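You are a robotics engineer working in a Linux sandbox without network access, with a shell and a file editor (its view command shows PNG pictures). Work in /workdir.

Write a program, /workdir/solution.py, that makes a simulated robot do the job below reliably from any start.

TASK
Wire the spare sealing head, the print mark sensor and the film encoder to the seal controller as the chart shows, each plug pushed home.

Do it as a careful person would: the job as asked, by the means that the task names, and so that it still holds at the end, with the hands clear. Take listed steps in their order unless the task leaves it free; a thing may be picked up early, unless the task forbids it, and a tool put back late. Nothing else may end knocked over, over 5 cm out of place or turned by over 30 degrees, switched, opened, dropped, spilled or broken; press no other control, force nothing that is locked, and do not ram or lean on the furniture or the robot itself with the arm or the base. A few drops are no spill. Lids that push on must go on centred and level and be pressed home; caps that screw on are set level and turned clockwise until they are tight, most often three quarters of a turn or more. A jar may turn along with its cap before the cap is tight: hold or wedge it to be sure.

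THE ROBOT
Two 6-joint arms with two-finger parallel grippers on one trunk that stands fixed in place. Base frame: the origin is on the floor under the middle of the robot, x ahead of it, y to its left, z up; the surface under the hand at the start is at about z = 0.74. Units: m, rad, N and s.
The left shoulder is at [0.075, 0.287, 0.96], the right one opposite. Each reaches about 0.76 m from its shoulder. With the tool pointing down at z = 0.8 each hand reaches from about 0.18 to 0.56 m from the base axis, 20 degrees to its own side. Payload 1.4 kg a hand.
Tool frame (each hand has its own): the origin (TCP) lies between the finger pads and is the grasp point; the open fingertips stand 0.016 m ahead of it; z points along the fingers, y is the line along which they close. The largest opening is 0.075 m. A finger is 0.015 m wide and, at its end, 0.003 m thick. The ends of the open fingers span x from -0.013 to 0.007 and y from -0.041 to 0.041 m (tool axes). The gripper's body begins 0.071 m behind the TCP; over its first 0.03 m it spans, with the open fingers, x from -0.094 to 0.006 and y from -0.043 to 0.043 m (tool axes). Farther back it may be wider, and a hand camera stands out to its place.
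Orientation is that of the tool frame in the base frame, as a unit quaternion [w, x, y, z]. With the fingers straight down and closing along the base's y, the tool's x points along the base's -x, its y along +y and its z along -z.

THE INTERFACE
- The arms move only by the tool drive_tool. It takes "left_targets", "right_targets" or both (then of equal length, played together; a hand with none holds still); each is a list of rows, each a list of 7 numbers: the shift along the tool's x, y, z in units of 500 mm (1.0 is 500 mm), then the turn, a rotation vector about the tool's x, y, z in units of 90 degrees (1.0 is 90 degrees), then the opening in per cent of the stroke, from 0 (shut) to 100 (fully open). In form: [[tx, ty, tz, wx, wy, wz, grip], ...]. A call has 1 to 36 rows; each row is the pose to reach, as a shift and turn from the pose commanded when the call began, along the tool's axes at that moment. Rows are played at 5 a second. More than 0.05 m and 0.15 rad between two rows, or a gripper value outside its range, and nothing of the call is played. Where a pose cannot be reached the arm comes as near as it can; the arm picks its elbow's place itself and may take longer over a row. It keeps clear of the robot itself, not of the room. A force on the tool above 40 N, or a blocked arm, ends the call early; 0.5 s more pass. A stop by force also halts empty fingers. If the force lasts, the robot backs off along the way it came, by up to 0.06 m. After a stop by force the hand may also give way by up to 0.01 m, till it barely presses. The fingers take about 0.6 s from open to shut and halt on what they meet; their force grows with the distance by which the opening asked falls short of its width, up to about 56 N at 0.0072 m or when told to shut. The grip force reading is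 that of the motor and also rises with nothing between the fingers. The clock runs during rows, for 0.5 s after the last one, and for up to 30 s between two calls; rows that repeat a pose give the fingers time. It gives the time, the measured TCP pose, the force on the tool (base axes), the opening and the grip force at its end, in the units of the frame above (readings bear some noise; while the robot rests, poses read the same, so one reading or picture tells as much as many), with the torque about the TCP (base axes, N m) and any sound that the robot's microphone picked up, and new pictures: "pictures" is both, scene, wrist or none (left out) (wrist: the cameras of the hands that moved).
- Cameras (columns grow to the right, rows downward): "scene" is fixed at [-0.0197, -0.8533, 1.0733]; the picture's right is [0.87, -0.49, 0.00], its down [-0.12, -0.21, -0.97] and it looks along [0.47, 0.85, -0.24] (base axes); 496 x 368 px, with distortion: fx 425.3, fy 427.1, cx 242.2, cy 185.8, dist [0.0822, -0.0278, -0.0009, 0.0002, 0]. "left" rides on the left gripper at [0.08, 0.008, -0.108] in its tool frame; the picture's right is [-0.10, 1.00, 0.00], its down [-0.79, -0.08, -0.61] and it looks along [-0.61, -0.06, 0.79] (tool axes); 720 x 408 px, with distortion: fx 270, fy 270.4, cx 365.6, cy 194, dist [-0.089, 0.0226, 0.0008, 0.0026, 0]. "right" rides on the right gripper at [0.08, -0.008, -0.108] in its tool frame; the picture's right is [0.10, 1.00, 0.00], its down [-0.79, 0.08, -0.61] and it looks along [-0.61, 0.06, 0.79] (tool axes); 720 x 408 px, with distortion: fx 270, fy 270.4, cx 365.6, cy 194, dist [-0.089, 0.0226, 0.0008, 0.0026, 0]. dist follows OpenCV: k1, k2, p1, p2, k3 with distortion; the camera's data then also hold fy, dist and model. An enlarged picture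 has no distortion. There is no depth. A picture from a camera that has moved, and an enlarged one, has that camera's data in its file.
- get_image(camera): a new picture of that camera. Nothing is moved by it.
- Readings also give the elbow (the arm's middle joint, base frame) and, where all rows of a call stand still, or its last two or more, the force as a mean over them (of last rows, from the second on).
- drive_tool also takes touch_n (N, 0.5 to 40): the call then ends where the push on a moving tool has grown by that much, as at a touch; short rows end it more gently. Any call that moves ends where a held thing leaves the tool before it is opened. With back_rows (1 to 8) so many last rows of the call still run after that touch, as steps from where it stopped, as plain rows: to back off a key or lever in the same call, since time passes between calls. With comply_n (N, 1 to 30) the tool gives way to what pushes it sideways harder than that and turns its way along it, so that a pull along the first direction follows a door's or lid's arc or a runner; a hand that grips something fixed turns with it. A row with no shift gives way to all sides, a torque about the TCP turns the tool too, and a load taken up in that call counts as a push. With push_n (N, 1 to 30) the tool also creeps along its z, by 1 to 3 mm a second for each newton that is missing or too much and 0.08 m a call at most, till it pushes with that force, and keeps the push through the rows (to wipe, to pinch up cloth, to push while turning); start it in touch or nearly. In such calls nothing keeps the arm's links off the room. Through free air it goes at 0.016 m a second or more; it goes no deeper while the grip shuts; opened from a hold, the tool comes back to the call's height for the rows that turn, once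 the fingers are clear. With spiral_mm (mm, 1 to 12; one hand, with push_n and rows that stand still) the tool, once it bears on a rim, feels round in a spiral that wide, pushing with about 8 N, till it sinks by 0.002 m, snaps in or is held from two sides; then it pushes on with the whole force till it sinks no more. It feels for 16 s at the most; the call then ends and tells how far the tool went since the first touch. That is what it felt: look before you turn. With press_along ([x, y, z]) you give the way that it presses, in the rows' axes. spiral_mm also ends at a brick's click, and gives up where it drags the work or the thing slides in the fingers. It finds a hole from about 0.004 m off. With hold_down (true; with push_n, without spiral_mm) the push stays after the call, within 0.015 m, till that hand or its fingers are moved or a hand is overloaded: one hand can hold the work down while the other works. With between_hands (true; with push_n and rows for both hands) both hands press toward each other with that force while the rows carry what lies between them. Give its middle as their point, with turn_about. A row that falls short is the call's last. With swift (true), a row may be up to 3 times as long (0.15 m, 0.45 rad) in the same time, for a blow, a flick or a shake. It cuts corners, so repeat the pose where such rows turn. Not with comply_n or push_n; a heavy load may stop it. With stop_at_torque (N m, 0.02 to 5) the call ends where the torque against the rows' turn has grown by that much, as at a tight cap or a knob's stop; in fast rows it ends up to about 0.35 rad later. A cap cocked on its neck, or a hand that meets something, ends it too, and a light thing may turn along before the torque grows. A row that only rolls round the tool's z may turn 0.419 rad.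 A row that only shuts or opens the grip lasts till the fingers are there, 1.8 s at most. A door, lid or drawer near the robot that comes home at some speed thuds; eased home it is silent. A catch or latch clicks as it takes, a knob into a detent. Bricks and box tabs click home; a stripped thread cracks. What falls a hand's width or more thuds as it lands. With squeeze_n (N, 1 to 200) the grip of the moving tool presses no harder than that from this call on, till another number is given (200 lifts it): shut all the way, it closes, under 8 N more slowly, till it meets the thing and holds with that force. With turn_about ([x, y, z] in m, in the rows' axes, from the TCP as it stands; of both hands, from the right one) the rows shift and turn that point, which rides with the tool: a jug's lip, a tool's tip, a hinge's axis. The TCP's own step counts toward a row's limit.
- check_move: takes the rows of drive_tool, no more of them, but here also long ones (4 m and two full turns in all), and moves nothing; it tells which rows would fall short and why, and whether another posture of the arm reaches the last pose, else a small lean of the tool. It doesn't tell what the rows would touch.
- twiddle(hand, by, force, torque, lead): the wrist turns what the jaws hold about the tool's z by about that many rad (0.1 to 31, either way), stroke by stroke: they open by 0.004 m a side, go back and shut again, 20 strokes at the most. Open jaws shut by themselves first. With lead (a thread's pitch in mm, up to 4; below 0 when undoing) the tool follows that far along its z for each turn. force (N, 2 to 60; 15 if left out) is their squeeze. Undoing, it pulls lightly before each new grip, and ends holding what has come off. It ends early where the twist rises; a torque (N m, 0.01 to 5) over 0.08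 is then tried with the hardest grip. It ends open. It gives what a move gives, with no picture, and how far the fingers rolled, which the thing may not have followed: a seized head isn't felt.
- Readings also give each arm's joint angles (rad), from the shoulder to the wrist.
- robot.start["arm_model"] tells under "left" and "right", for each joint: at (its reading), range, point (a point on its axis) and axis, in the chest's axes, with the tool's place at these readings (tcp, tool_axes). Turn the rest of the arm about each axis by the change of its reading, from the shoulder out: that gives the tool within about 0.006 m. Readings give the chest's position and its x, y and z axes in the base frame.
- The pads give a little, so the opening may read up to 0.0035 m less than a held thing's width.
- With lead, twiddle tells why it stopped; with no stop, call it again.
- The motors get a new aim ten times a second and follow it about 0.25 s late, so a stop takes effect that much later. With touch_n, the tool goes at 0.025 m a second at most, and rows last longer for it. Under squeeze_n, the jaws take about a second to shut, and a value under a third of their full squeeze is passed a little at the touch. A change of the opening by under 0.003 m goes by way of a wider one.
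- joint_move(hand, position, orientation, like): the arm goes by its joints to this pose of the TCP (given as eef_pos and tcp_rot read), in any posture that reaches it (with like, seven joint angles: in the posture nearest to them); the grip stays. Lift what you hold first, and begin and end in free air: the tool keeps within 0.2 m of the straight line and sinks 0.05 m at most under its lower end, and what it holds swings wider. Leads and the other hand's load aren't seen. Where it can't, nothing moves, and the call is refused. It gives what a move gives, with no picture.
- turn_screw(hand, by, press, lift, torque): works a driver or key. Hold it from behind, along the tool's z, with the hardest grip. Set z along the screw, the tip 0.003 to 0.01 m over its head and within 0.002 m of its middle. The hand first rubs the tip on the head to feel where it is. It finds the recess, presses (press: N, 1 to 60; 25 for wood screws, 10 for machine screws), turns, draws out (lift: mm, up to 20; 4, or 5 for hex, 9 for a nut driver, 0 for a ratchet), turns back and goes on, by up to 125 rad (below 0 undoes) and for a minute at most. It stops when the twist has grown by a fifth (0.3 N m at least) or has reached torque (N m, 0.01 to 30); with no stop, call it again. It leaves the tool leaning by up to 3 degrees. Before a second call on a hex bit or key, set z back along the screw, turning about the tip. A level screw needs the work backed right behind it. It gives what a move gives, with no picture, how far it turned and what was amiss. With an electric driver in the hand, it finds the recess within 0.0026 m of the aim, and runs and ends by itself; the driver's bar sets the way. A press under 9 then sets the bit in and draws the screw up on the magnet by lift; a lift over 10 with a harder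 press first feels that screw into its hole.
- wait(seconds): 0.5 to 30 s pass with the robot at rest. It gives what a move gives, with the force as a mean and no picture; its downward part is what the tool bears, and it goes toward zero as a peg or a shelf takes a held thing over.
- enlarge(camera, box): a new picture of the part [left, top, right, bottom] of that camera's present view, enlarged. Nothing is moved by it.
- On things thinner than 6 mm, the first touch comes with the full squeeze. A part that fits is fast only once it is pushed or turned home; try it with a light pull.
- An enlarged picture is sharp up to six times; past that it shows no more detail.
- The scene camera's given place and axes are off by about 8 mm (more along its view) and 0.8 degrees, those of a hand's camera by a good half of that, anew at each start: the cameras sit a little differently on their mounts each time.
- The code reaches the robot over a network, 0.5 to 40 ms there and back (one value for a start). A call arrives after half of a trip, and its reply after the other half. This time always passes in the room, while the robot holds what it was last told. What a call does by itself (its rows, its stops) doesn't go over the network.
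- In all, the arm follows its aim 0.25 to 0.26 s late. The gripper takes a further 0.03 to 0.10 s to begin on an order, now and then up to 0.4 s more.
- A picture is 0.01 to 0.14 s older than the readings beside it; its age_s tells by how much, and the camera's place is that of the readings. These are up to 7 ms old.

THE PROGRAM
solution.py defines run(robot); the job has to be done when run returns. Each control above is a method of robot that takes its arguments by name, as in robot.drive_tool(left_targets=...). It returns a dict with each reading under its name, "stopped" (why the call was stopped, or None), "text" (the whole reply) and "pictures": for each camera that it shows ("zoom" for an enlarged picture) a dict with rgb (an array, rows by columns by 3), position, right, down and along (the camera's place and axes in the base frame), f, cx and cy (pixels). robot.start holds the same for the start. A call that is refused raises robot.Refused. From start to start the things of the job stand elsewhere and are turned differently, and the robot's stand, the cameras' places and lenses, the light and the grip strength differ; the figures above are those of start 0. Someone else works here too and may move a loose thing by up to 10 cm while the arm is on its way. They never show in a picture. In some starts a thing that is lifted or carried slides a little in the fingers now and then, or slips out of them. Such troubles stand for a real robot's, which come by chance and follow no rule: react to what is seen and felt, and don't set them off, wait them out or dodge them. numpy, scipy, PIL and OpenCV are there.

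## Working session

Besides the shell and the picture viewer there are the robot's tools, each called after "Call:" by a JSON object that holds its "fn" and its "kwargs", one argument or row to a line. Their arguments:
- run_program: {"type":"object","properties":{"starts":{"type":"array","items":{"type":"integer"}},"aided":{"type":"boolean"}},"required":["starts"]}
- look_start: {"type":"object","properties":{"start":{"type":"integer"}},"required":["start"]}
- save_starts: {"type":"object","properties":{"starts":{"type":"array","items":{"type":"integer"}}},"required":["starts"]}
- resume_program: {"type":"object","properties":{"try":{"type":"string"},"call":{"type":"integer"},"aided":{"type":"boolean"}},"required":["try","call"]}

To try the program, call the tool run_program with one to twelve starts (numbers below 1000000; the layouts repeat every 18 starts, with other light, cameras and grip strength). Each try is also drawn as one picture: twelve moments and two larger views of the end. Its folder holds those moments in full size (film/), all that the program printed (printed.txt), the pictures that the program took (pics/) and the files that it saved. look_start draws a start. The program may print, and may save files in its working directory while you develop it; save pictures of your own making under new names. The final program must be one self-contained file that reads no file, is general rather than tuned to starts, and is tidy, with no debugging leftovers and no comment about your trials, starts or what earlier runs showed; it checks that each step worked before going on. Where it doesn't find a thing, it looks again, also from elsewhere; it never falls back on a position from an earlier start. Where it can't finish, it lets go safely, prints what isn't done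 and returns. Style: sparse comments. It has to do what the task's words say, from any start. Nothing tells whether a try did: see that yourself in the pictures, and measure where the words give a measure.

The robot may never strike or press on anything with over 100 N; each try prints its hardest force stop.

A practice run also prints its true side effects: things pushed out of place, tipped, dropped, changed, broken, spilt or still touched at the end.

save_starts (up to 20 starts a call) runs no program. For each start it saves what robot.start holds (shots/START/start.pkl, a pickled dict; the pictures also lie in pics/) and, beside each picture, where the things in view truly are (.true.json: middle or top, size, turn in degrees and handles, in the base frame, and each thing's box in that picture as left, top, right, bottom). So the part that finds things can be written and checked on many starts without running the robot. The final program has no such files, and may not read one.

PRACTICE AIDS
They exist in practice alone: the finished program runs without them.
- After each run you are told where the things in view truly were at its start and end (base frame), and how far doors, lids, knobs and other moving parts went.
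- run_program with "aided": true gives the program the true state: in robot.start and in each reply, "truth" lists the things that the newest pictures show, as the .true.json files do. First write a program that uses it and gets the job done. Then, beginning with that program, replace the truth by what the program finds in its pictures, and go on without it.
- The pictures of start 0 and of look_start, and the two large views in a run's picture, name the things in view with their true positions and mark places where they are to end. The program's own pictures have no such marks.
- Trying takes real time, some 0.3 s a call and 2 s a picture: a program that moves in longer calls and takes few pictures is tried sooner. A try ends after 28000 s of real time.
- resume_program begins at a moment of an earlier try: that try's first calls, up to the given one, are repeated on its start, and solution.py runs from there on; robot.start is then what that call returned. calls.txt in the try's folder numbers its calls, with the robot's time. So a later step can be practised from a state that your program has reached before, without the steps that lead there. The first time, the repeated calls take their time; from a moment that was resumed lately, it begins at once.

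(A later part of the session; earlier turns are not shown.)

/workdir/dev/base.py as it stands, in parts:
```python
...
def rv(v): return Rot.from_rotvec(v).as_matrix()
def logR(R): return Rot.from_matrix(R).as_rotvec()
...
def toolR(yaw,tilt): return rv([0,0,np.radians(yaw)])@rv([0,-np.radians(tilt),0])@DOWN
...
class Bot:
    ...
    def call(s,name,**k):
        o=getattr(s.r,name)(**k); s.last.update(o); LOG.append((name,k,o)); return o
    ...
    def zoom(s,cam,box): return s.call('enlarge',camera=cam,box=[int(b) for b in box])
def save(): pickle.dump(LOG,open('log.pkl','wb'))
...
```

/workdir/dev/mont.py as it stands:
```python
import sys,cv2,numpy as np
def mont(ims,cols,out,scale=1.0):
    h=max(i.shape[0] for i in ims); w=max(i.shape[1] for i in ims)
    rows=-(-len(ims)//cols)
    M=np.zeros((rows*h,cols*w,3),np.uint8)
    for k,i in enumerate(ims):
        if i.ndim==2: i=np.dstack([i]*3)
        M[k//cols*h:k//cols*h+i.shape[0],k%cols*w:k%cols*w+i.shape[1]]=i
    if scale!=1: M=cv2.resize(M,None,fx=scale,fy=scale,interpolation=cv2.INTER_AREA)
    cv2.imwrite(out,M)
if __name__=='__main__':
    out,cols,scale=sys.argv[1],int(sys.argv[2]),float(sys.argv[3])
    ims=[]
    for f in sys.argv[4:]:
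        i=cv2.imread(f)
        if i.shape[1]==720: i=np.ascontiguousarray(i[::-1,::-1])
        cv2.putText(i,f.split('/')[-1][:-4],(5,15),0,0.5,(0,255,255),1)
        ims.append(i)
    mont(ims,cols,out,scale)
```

View /workdir/my/m.png

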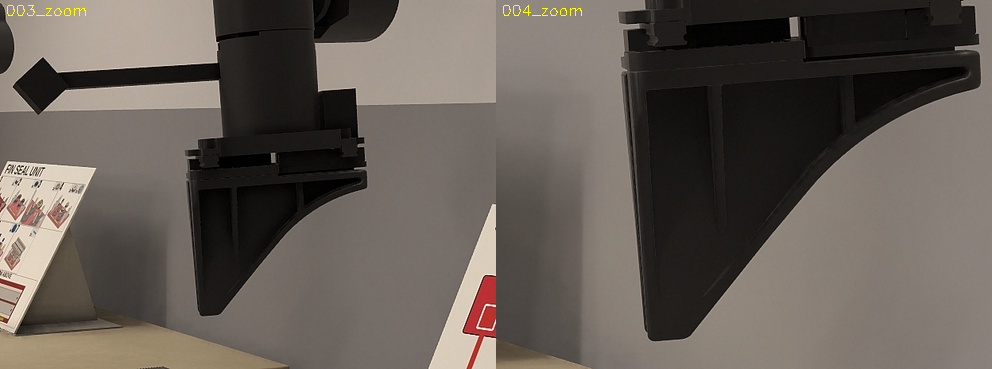

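View /workdir/my/m2.png

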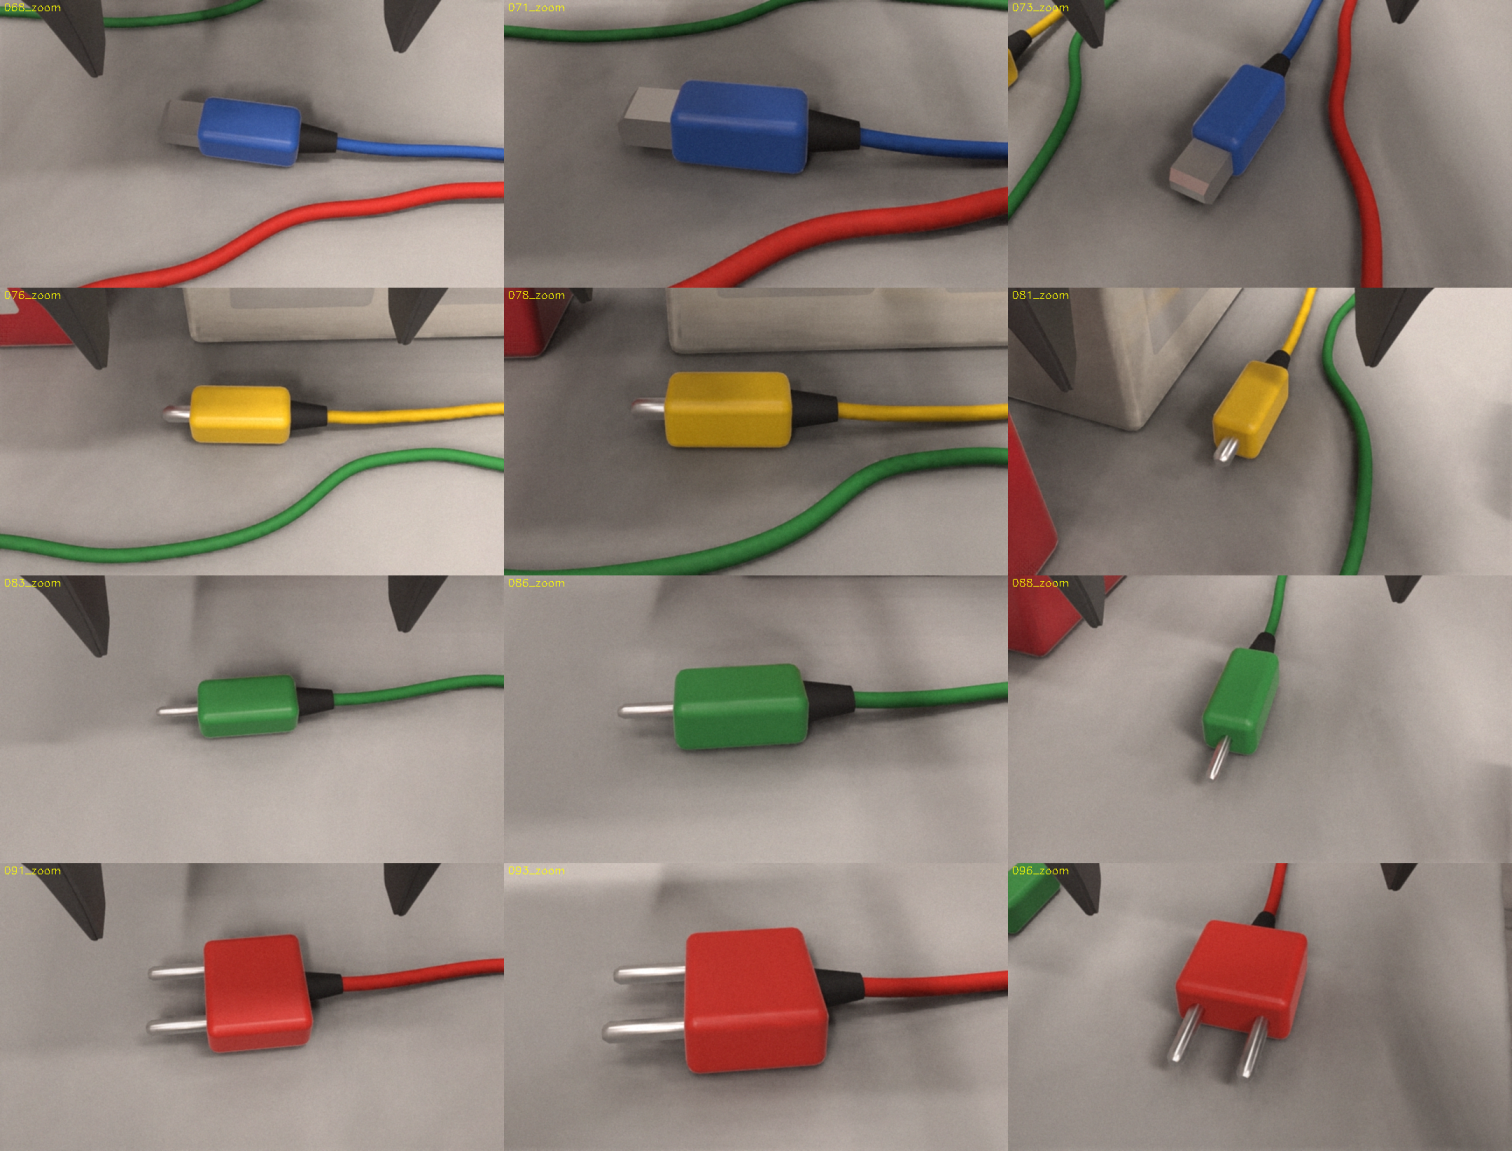

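```bash
cd /workdir/runs/004_start0/pics; python3 /workdir/dev/mont.py /workdir/my/m2.png 3 0.7 008_zoom.png 015_zoom.png 022_zoom.png 029_zoom.png 039_zoom.png 046_zoom.png 053_zoom.png 060_zoom.png 062_zoom.png 011_zoom.png 027_zoom.png 058_zoom.png
```

```text
(no output)
```

View /workdir/my/m2.png

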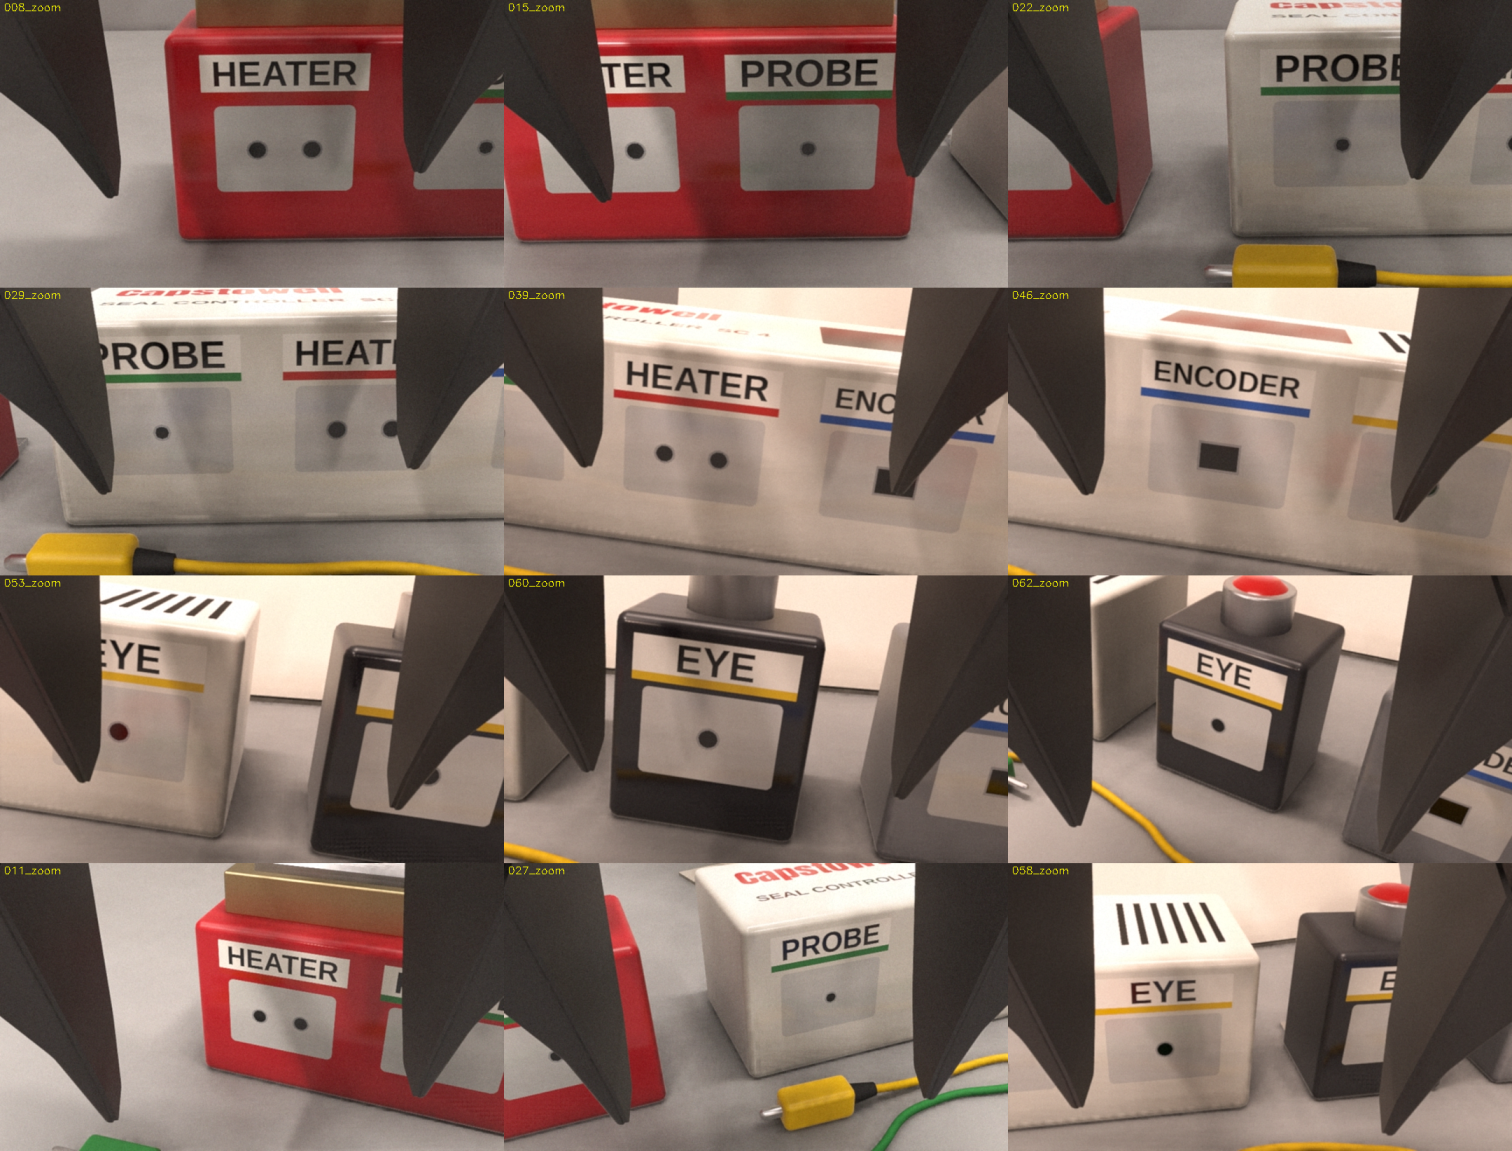

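```bash
cd /workdir/dev; cat > rect.py <<'EOF'
import pickle,numpy as np,cv2,sys
from scipy.optimize import least_squares
from base import *
from mont import mont
L=pickle.load(open('../runs/004_start0/log.pkl','rb'))
zs=[o['pictures']['zoom'] for n,k,o in L if n=='enlarge']
names='003 004 008 011 013 015 018 020 022 025 027 029 032 034 039 041 044 046 048 051 053 055 058 060 062 065'.split()
Z=dict(zip(names,zs))
def rect(name,pts,off,out):
    p=Z[name]; uv=np.array([719,410])-(np.array(pts,float)-off)/0.7
    K=np.array([[p['f'],0,p['cx']],[0,p['f'],p['cy']],[0,0,1]])
    X=np.array([[0,24,16],[0,-24,16],[0,-24,-16],[0,24,-16]],float)
    Rc=np.stack([p['right'],p['down'],p['along']])
    def f(x):
        c=(X@rv(x[:3]).T+x[3:])@Rc.T
        return np.r_[((c@K.T)[:,:2]/c[:,2:]-uv).ravel(),x[:3]*20]
    s=least_squares(f,[0,0,0,170,0,-70]); print(name,s.x,s.fun[:8].round(1))
    x=s.x; k=5
    yy,zz=np.meshgrid(60-np.arange(120*k)/k,50-np.arange(95*k)/k)
    c=(np.stack([0*yy,yy,zz],-1)@rv(x[:3]).T+x[3:])@Rc.T@K.T
    im=cv2.remap(p['rgb'],(c[...,0]/c[...,2]).astype('f4'),(c[...,1]/c[...,2]).astype('f4'),cv2.INTER_CUBIC)[...,::-1].copy()
    for a in range(0,120*k,10*k):
        for b in range(0,95*k,10*k): cv2.circle(im,(a,b),1,(0,255,0),-1)
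    out.append(im)
out=[]
rect('008',[(214,106),(356,105),(352,190),(218,192)],(0,0),out)
rect('060',[(643,685),(787,706),(774,791),(637,768)],(504,575),out)
rect('046',[(1151,403),(1296,423),(1283,508),(1146,486)],(1008,288),out)
rect('022',[(1271,102),(1412,100),(1410,185),(1277,187)],(1008,0),out)
mont(out,2,'../my/m.png')
EOF
python3 rect.py
```

```text
008 [ 4.19066004e-02  2.88529936e-02 -5.93062537e-02  1.75383996e+02
 -1.60671374e+01 -7.81208549e+01] [-0.2 -0.6 -0.3  0.4  0.2  0.   0.3  0.1]
060 [ 7.09148197e-02 -2.13455895e-02 -1.79342239e-02  1.69177127e+02
  2.12326004e+01 -7.80817528e+01] [ 0.8  1.3 -0.6 -0.5  1.2  0.5 -1.4 -1.4]
046 [ 6.03417126e-02 -3.42052266e-02 -1.92430950e-02  1.69209492e+02
  1.87136410e+01 -7.69859937e+01] [ 0.6  1.2 -0.4 -0.4  1.   0.5 -1.2 -1.3]
022 [-7.86721622e-03  4.69375946e-02 -1.66580817e-01  1.77432182e+02
 -3.82429804e+01 -7.80200433e+01] [-1.  -1.6 -0.9  1.3  0.8 -0.   1.2  0.3]
```

View /workdir/my/m.png

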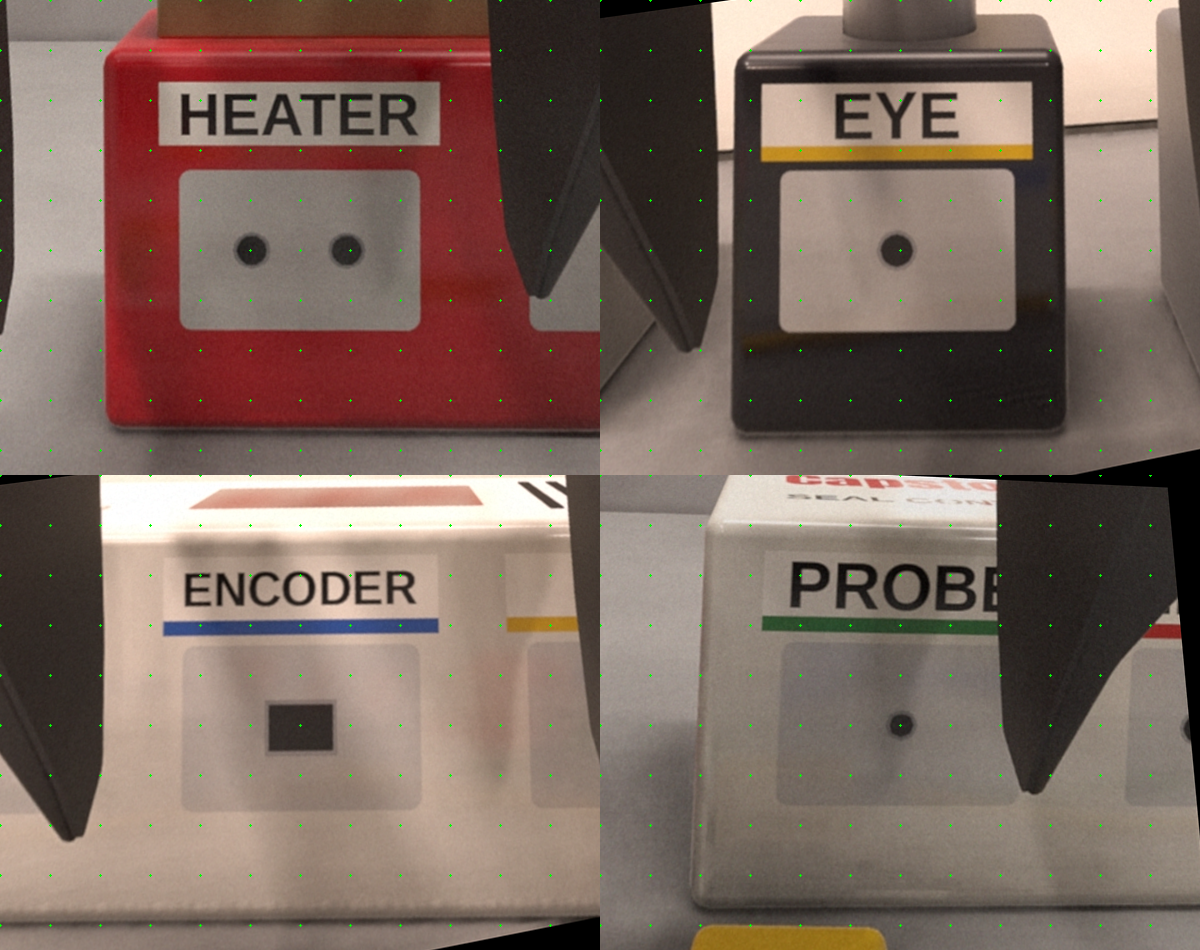

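```bash
cd /workdir/dev; cat >> base.py <<'EOF'
def goto2(b,tg,grip=None,**k):
    rows={}; n=1
    for h,(p,R) in tg.items():
        p0,R0=b.cmd[h]; d=R0.T@(np.array(p)-p0); w=logR(R0.T@R); rows[h]=(d,w)
        n=int(max(n,np.ceil(np.linalg.norm(d)/0.04),np.ceil(np.linalg.norm(w)/0.12)))
        if grip is not None: b.grip[h]=grip
        b.cmd[h]=(np.array(p),R)
    return b.call('drive_tool',**{h+'_targets':[[float(x) for x in (*(d*min(i,n)/n/0.5),*(w*min(i,n)/n/(np.pi/2)),b.grip[h])] for i in range(1,n+3)] for h,(d,w) in rows.items()},**k)
EOF
cat > e3.py <<'EOF'
def run(robot):
    b=Bot(robot)
    try:
        o=goto2(b,{'left':([0.36,0.17,0.98],toolR(0,-8)),'right':([0.36,-0.17,0.98],toolR(0,-8))},pictures='wrist')
        for h in ('left','right'): b.zoom(h,[245,100,485,236])
        o=goto2(b,{'left':([0.377,0.13,0.937],toolR(0,35)),'right':([0.377,-0.13,0.937],toolR(0,35))},pictures='wrist')
        for h in ('left','right'): b.zoom(h,[180,20,540,224])
    finally: save()
EOF
cat base.py e3.py > ../solution.py
```

```text
(no output)
```

Call:
{"fn": "run_program", "kwargs": {
  "starts": [0,1,2,3,4,5,6,7,8],
  "aided": true
}}

```text
start 0: the program ran to its end; ended at 4 s after 6 calls; force stops 0; side effects: none; picture: runs/005_start0/film.png
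truly, at the start (base frame, m): green probe lead middle [0.413, 0.049, 0.743]; green plug middle [0.4, 0.276, 0.747], turned 4.0 degrees; green plug middle [0.421, -0.178, 0.747], turned -179.0 degrees; red heater lead middle [0.322, 0.066, 0.744]; red plug middle [0.302, 0.294, 0.748], turned 4.0 degrees; red plug middle [0.376, -0.156, 0.748], turned -157.0 degrees; blue encoder lead middle [0.334, -0.174, 0.743]; blue plug middle [0.352, 0.052, 0.747], turned -9.0 degrees; blue plug middle [0.327, -0.401, 0.747], turned 178.0 degrees; yellow eye lead middle [0.434, -0.159, 0.743]; yellow plug middle [0.442, 0.065, 0.747], turned -2.0 degrees; yellow plug middle [0.424, -0.383, 0.747], turned 176.0 degrees
truly, at the end (base frame, m): green probe lead middle [0.413, 0.049, 0.743]; green plug middle [0.4, 0.276, 0.747], turned 4.0 degrees; green plug middle [0.421, -0.178, 0.747], turned -179.0 degrees; red heater lead middle [0.322, 0.066, 0.744]; red plug middle [0.302, 0.294, 0.748], turned 4.0 degrees; red plug middle [0.376, -0.156, 0.748], turned -157.0 degrees; blue encoder lead middle [0.334, -0.174, 0.743]; blue plug middle [0.352, 0.052, 0.747], turned -9.0 degrees; blue plug middle [0.327, -0.401, 0.747], turned 178.0 degrees; yellow eye lead middle [0.434, -0.159, 0.743]; yellow plug middle [0.442, 0.065, 0.747], turned -2.0 degrees; yellow plug middle [0.424, -0.383, 0.747], turned 176.0 degrees; wiring chart middle [0.745, -0.175, 0.873], turned -78.0 degrees

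start 1: the program ran to its end; ended at 4 s after 6 calls; force stops 0; side effects: none; picture: runs/005_start1/film.png
truly, at the start (base frame, m): green probe lead middle [0.41, 0.036, 0.743]; green plug middle [0.374, 0.261, 0.747], turned 6.0 degrees; green plug middle [0.446, -0.189, 0.747], turned -171.0 degrees; red heater lead middle [0.385, 0.062, 0.745]; red plug middle [0.431, 0.286, 0.748], turned -11.0 degrees; red plug middle [0.343, -0.163, 0.748], turned 170.0 degrees; blue encoder lead middle [0.303, -0.179, 0.743]; blue plug middle [0.266, 0.044, 0.747], turned 9.0 degrees; blue plug middle [0.34, -0.403, 0.747], turned -171.0 degrees; yellow eye lead middle [0.355, -0.086, 0.743]; yellow plug middle [0.348, 0.138, 0.747], turned 2.0 degrees; yellow plug middle [0.364, -0.311, 0.747], turned -178.0 degrees
truly, at the end (base frame, m): green probe lead middle [0.41, 0.036, 0.743]; green plug middle [0.374, 0.261, 0.747], turned 6.0 degrees; green plug middle [0.446, -0.189, 0.747], turned -171.0 degrees; red heater lead middle [0.385, 0.062, 0.745]; red plug middle [0.431, 0.286, 0.748], turned -11.0 degrees; red plug middle [0.343, -0.163, 0.748], turned 170.0 degrees; blue encoder lead middle [0.303, -0.179, 0.743]; blue plug middle [0.266, 0.044, 0.747], turned 9.0 degrees; blue plug middle [0.34, -0.403, 0.747], turned -171.0 degrees; yellow eye lead middle [0.355, -0.086, 0.743]; yellow plug middle [0.348, 0.138, 0.747], turned 2.0 degrees; yellow plug middle [0.364, -0.311, 0.747], turned -178.0 degrees; wiring chart middle [0.733, 0.055, 0.873], turned -73.0 degrees

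start 2: the program ran to its end; ended at 4 s after 6 calls; force stops 0; side effects: none; picture: runs/005_start2/film.png
truly, at the start (base frame, m): green probe lead middle [0.428, 0.039, 0.743]; green plug middle [0.44, 0.265, 0.747], turned -3.0 degrees; green plug middle [0.417, -0.188, 0.747], turned 177.0 degrees; red heater lead middle [0.376, 0.174, 0.743]; red plug middle [0.413, 0.401, 0.748], turned -9.0 degrees; red plug middle [0.34, -0.053, 0.748], turned 171.0 degrees; blue encoder lead middle [0.295, 0.076, 0.743]; blue plug middle [0.288, 0.302, 0.747], turned 2.0 degrees; blue plug middle [0.303, -0.151, 0.747], turned -178.0 degrees; yellow eye lead middle [0.39, -0.084, 0.743]; yellow plug middle [0.361, 0.139, 0.748], turned 7.0 degrees; yellow plug middle [0.418, -0.307, 0.747], turned -173.0 degrees
truly, at the end (base frame, m): green probe lead middle [0.428, 0.039, 0.743]; green plug middle [0.44, 0.265, 0.747], turned -3.0 degrees; green plug middle [0.417, -0.188, 0.747], turned 177.0 degrees; red heater lead middle [0.376, 0.174, 0.743]; red plug middle [0.413, 0.401, 0.748], turned -9.0 degrees; red plug middle [0.34, -0.053, 0.748], turned 171.0 degrees; blue encoder lead middle [0.295, 0.076, 0.743]; blue plug middle [0.288, 0.302, 0.747], turned 2.0 degrees; blue plug middle [0.303, -0.151, 0.747], turned -178.0 degrees; yellow eye lead middle [0.39, -0.084, 0.743]; yellow plug middle [0.361, 0.139, 0.748], turned 7.0 degrees; yellow plug middle [0.418, -0.307, 0.747], turned -173.0 degrees; wiring chart middle [0.761, -0.067, 0.873], turned -83.0 degrees

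start 3: the program ran to its end; ended at 4 s after 6 calls; force stops 0; side effects: none; picture: runs/005_start3/film.png
truly, at the start (base frame, m): green probe lead middle [0.438, 0.155, 0.743]; green plug middle [0.44, 0.382, 0.747], turned 0.0 degrees; green plug middle [0.439, -0.072, 0.747], turned -178.0 degrees; red heater lead middle [0.344, 0.143, 0.743]; red plug middle [0.356, 0.373, 0.748], turned -3.0 degrees; red plug middle [0.331, -0.086, 0.748], turned 177.0 degrees; blue encoder lead middle [0.3, -0.011, 0.743]; blue plug middle [0.289, 0.216, 0.747], turned 3.0 degrees; blue plug middle [0.312, -0.237, 0.747], turned -177.0 degrees; yellow eye lead middle [0.409, -0.043, 0.743]; yellow plug middle [0.382, 0.18, 0.747], turned 8.0 degrees; yellow plug middle [0.444, -0.266, 0.747], turned -172.0 degrees
truly, at the end (base frame, m): green probe lead middle [0.438, 0.155, 0.743]; green plug middle [0.44, 0.382, 0.747], turned 0.0 degrees; green plug middle [0.439, -0.072, 0.747], turned -178.0 degrees; red heater lead middle [0.344, 0.143, 0.743]; red plug middle [0.356, 0.373, 0.748], turned -3.0 degrees; red plug middle [0.331, -0.086, 0.748], turned 177.0 degrees; blue encoder lead middle [0.3, -0.011, 0.743]; blue plug middle [0.289, 0.216, 0.747], turned 3.0 degrees; blue plug middle [0.312, -0.237, 0.747], turned -177.0 degrees; yellow eye lead middle [0.409, -0.043, 0.743]; yellow plug middle [0.382, 0.18, 0.747], turned 8.0 degrees; yellow plug middle [0.444, -0.266, 0.747], turned -172.0 degrees; wiring chart middle [0.731, 0.17, 0.873], turned -106.0 degrees

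start 4: the program ran to its end; ended at 4 s after 6 calls; force stops 0; side effects: none; picture: runs/005_start4/film.png
truly, at the start (base frame, m): green probe lead middle [0.431, 0.082, 0.743]; green plug middle [0.417, 0.309, 0.747], turned 3.0 degrees; green plug middle [0.431, -0.145, 0.747], turned 171.0 degrees; red heater lead middle [0.312, 0.099, 0.743]; red plug middle [0.287, 0.327, 0.748], turned 6.0 degrees; red plug middle [0.337, -0.13, 0.748], turned -174.0 degrees; blue encoder lead middle [0.278, 0.017, 0.743]; blue plug middle [0.26, 0.243, 0.747], turned 5.0 degrees; blue plug middle [0.295, -0.209, 0.747], turned -175.0 degrees; yellow eye lead middle [0.441, -0.1, 0.744]; yellow plug middle [0.445, 0.124, 0.747], turned 1.0 degrees; yellow plug middle [0.44, -0.325, 0.747], turned 179.0 degrees; wiring chart middle [0.717, -0.021, 0.873], turned -94.0 degrees
truly, at the end (base frame, m): green probe lead middle [0.431, 0.082, 0.743]; green plug middle [0.417, 0.309, 0.747], turned 3.0 degrees; green plug middle [0.431, -0.145, 0.747], turned 171.0 degrees; red heater lead middle [0.312, 0.099, 0.743]; red plug middle [0.287, 0.327, 0.748], turned 6.0 degrees; red plug middle [0.337, -0.13, 0.748], turned -174.0 degrees; blue encoder lead middle [0.278, 0.017, 0.743]; blue plug middle [0.26, 0.243, 0.747], turned 5.0 degrees; blue plug middle [0.295, -0.209, 0.747], turned -175.0 degrees; yellow eye lead middle [0.441, -0.1, 0.744]; yellow plug middle [0.445, 0.124, 0.747], turned 1.0 degrees; yellow plug middle [0.44, -0.325, 0.747], turned 179.0 degrees; wiring chart middle [0.717, -0.021, 0.873], turned -94.0 degrees

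start 5: the program ran to its end; ended at 4 s after 6 calls; force stops 0; side effects: none; picture: runs/005_start5/film.png
truly, at the start (base frame, m): green probe lead middle [0.451, 0.033, 0.744]; green plug middle [0.408, 0.255, 0.747], turned 9.0 degrees; green plug middle [0.48, -0.189, 0.747], turned -178.0 degrees; red heater lead middle [0.368, 0.103, 0.743]; red plug middle [0.339, 0.331, 0.748], turned 7.0 degrees; red plug middle [0.397, -0.125, 0.748], turned -173.0 degrees; blue encoder lead middle [0.327, -0.097, 0.743]; blue plug middle [0.341, 0.129, 0.747], turned -3.0 degrees; blue plug middle [0.314, -0.323, 0.747], turned 177.0 degrees; yellow eye lead middle [0.442, -0.082, 0.743]; yellow plug middle [0.501, 0.132, 0.747], turned -25.0 degrees; yellow plug middle [0.425, -0.306, 0.747], turned 178.0 degrees
truly, at the end (base frame, m): green probe lead middle [0.451, 0.033, 0.744]; green plug middle [0.408, 0.255, 0.747], turned 9.0 degrees; green plug middle [0.48, -0.189, 0.747], turned -178.0 degrees; red heater lead middle [0.368, 0.103, 0.743]; red plug middle [0.339, 0.331, 0.748], turned 7.0 degrees; red plug middle [0.397, -0.125, 0.748], turned -173.0 degrees; blue encoder lead middle [0.327, -0.097, 0.743]; blue plug middle [0.341, 0.129, 0.747], turned -3.0 degrees; blue plug middle [0.314, -0.323, 0.747], turned 177.0 degrees; yellow eye lead middle [0.442, -0.082, 0.743]; yellow plug middle [0.501, 0.132, 0.747], turned -25.0 degrees; yellow plug middle [0.425, -0.306, 0.747], turned 178.0 degrees; wiring chart middle [0.792, -0.126, 0.873], turned -84.0 degrees

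start 6: the program ran to its end; ended at 5 s after 6 calls; force stops 0; side effects: none; picture: runs/005_start6/film.png
truly, at the start (base frame, m): green probe lead middle [0.396, -0.063, 0.743]; green plug middle [0.364, 0.162, 0.747], turned 9.0 degrees; green plug middle [0.433, -0.287, 0.747], turned -170.0 degrees; red heater lead middle [0.335, 0.012, 0.743]; red plug middle [0.344, 0.241, 0.748], turned -2.0 degrees; red plug middle [0.304, -0.215, 0.748], turned 168.0 degrees; blue encoder lead middle [0.274, -0.168, 0.743]; blue plug middle [0.291, 0.058, 0.747], turned -4.0 degrees; blue plug middle [0.256, -0.394, 0.747], turned 176.0 degrees; yellow eye lead middle [0.349, -0.209, 0.743]; yellow plug middle [0.361, 0.016, 0.747], turned -2.0 degrees; yellow plug middle [0.333, -0.433, 0.747], turned 176.0 degrees
truly, at the end (base frame, m): green probe lead middle [0.396, -0.063, 0.743]; green plug middle [0.364, 0.162, 0.747], turned 9.0 degrees; green plug middle [0.433, -0.287, 0.747], turned -170.0 degrees; red heater lead middle [0.335, 0.012, 0.743]; red plug middle [0.344, 0.241, 0.748], turned -2.0 degrees; red plug middle [0.304, -0.215, 0.748], turned 168.0 degrees; blue encoder lead middle [0.274, -0.168, 0.743]; blue plug middle [0.291, 0.058, 0.747], turned -4.0 degrees; blue plug middle [0.256, -0.394, 0.747], turned 176.0 degrees; yellow eye lead middle [0.349, -0.209, 0.743]; yellow plug middle [0.361, 0.016, 0.747], turned -2.0 degrees; yellow plug middle [0.333, -0.433, 0.747], turned 176.0 degrees; wiring chart middle [0.736, -0.019, 0.873], turned -73.0 degrees

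start 7: the program ran to its end; ended at 4 s after 6 calls; force stops 0; side effects: none; picture: runs/005_start7/film.png
truly, at the start (base frame, m): green probe lead middle [0.475, -0.065, 0.744]; green plug middle [0.478, 0.16, 0.747], turned 1.0 degrees; green plug middle [0.479, -0.29, 0.747], turned 180.0 degrees; red heater lead middle [0.387, 0.097, 0.743]; red plug middle [0.408, 0.325, 0.748], turned -15.0 degrees; red plug middle [0.378, -0.132, 0.748], turned 176.0 degrees; blue encoder lead middle [0.449, 0.025, 0.743]; blue plug middle [0.417, 0.249, 0.747], turned 3.0 degrees; blue plug middle [0.488, -0.197, 0.748], turned -168.0 degrees; yellow eye lead middle [0.407, -0.079, 0.743]; yellow plug middle [0.398, 0.146, 0.747], turned 2.0 degrees; yellow plug middle [0.416, -0.303, 0.747], turned -178.0 degrees
truly, at the end (base frame, m): green probe lead middle [0.475, -0.065, 0.744]; green plug middle [0.478, 0.16, 0.747], turned 1.0 degrees; green plug middle [0.479, -0.29, 0.747], turned 180.0 degrees; red heater lead middle [0.387, 0.097, 0.743]; red plug middle [0.408, 0.325, 0.748], turned -15.0 degrees; red plug middle [0.378, -0.132, 0.748], turned 176.0 degrees; blue encoder lead middle [0.449, 0.025, 0.743]; blue plug middle [0.417, 0.249, 0.747], turned 3.0 degrees; blue plug middle [0.488, -0.197, 0.748], turned -168.0 degrees; yellow eye lead middle [0.407, -0.079, 0.743]; yellow plug middle [0.398, 0.146, 0.747], turned 2.0 degrees; yellow plug middle [0.416, -0.303, 0.747], turned -178.0 degrees; wiring chart middle [0.808, 0.049, 0.873], turned -79.0 degrees

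start 8: the program ran to its end; ended at 5 s after 6 calls; force stops 0; side effects: none; picture: runs/005_start8/film.png
truly, at the start (base frame, m): green probe lead middle [0.437, -0.11, 0.743]; green plug middle [0.438, 0.116, 0.747], turned 0.0 degrees; green plug middle [0.436, -0.337, 0.747], turned 180.0 degrees; red heater lead middle [0.31, -0.046, 0.744]; red plug middle [0.275, 0.181, 0.748], turned 6.0 degrees; red plug middle [0.358, -0.27, 0.748], turned -165.0 degrees; blue encoder lead middle [0.397, -0.254, 0.743]; blue plug middle [0.351, -0.034, 0.751], turned 10.0 degrees; blue plug middle [0.45, -0.474, 0.747], turned -167.0 degrees; yellow eye lead middle [0.337, -0.141, 0.743]; yellow plug middle [0.357, 0.083, 0.747], turned -5.0 degrees; yellow plug middle [0.317, -0.365, 0.747], turned 174.0 degrees
truly, at the end (base frame, m): green probe lead middle [0.437, -0.11, 0.743]; green plug middle [0.438, 0.116, 0.747], turned 0.0 degrees; green plug middle [0.436, -0.337, 0.747], turned 180.0 degrees; red heater lead middle [0.31, -0.046, 0.744]; red plug middle [0.275, 0.181, 0.748], turned 6.0 degrees; red plug middle [0.358, -0.27, 0.748], turned -165.0 degrees; blue encoder lead middle [0.397, -0.254, 0.743]; blue plug middle [0.351, -0.034, 0.751], turned 10.0 degrees; blue plug middle [0.45, -0.474, 0.747], turned -167.0 degrees; yellow eye lead middle [0.337, -0.141, 0.743]; yellow plug middle [0.357, 0.083, 0.747], turned -5.0 degrees; yellow plug middle [0.317, -0.365, 0.747], turned 174.0 degrees; wiring chart middle [0.782, -0.065, 0.873], turned -87.0 degrees
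```

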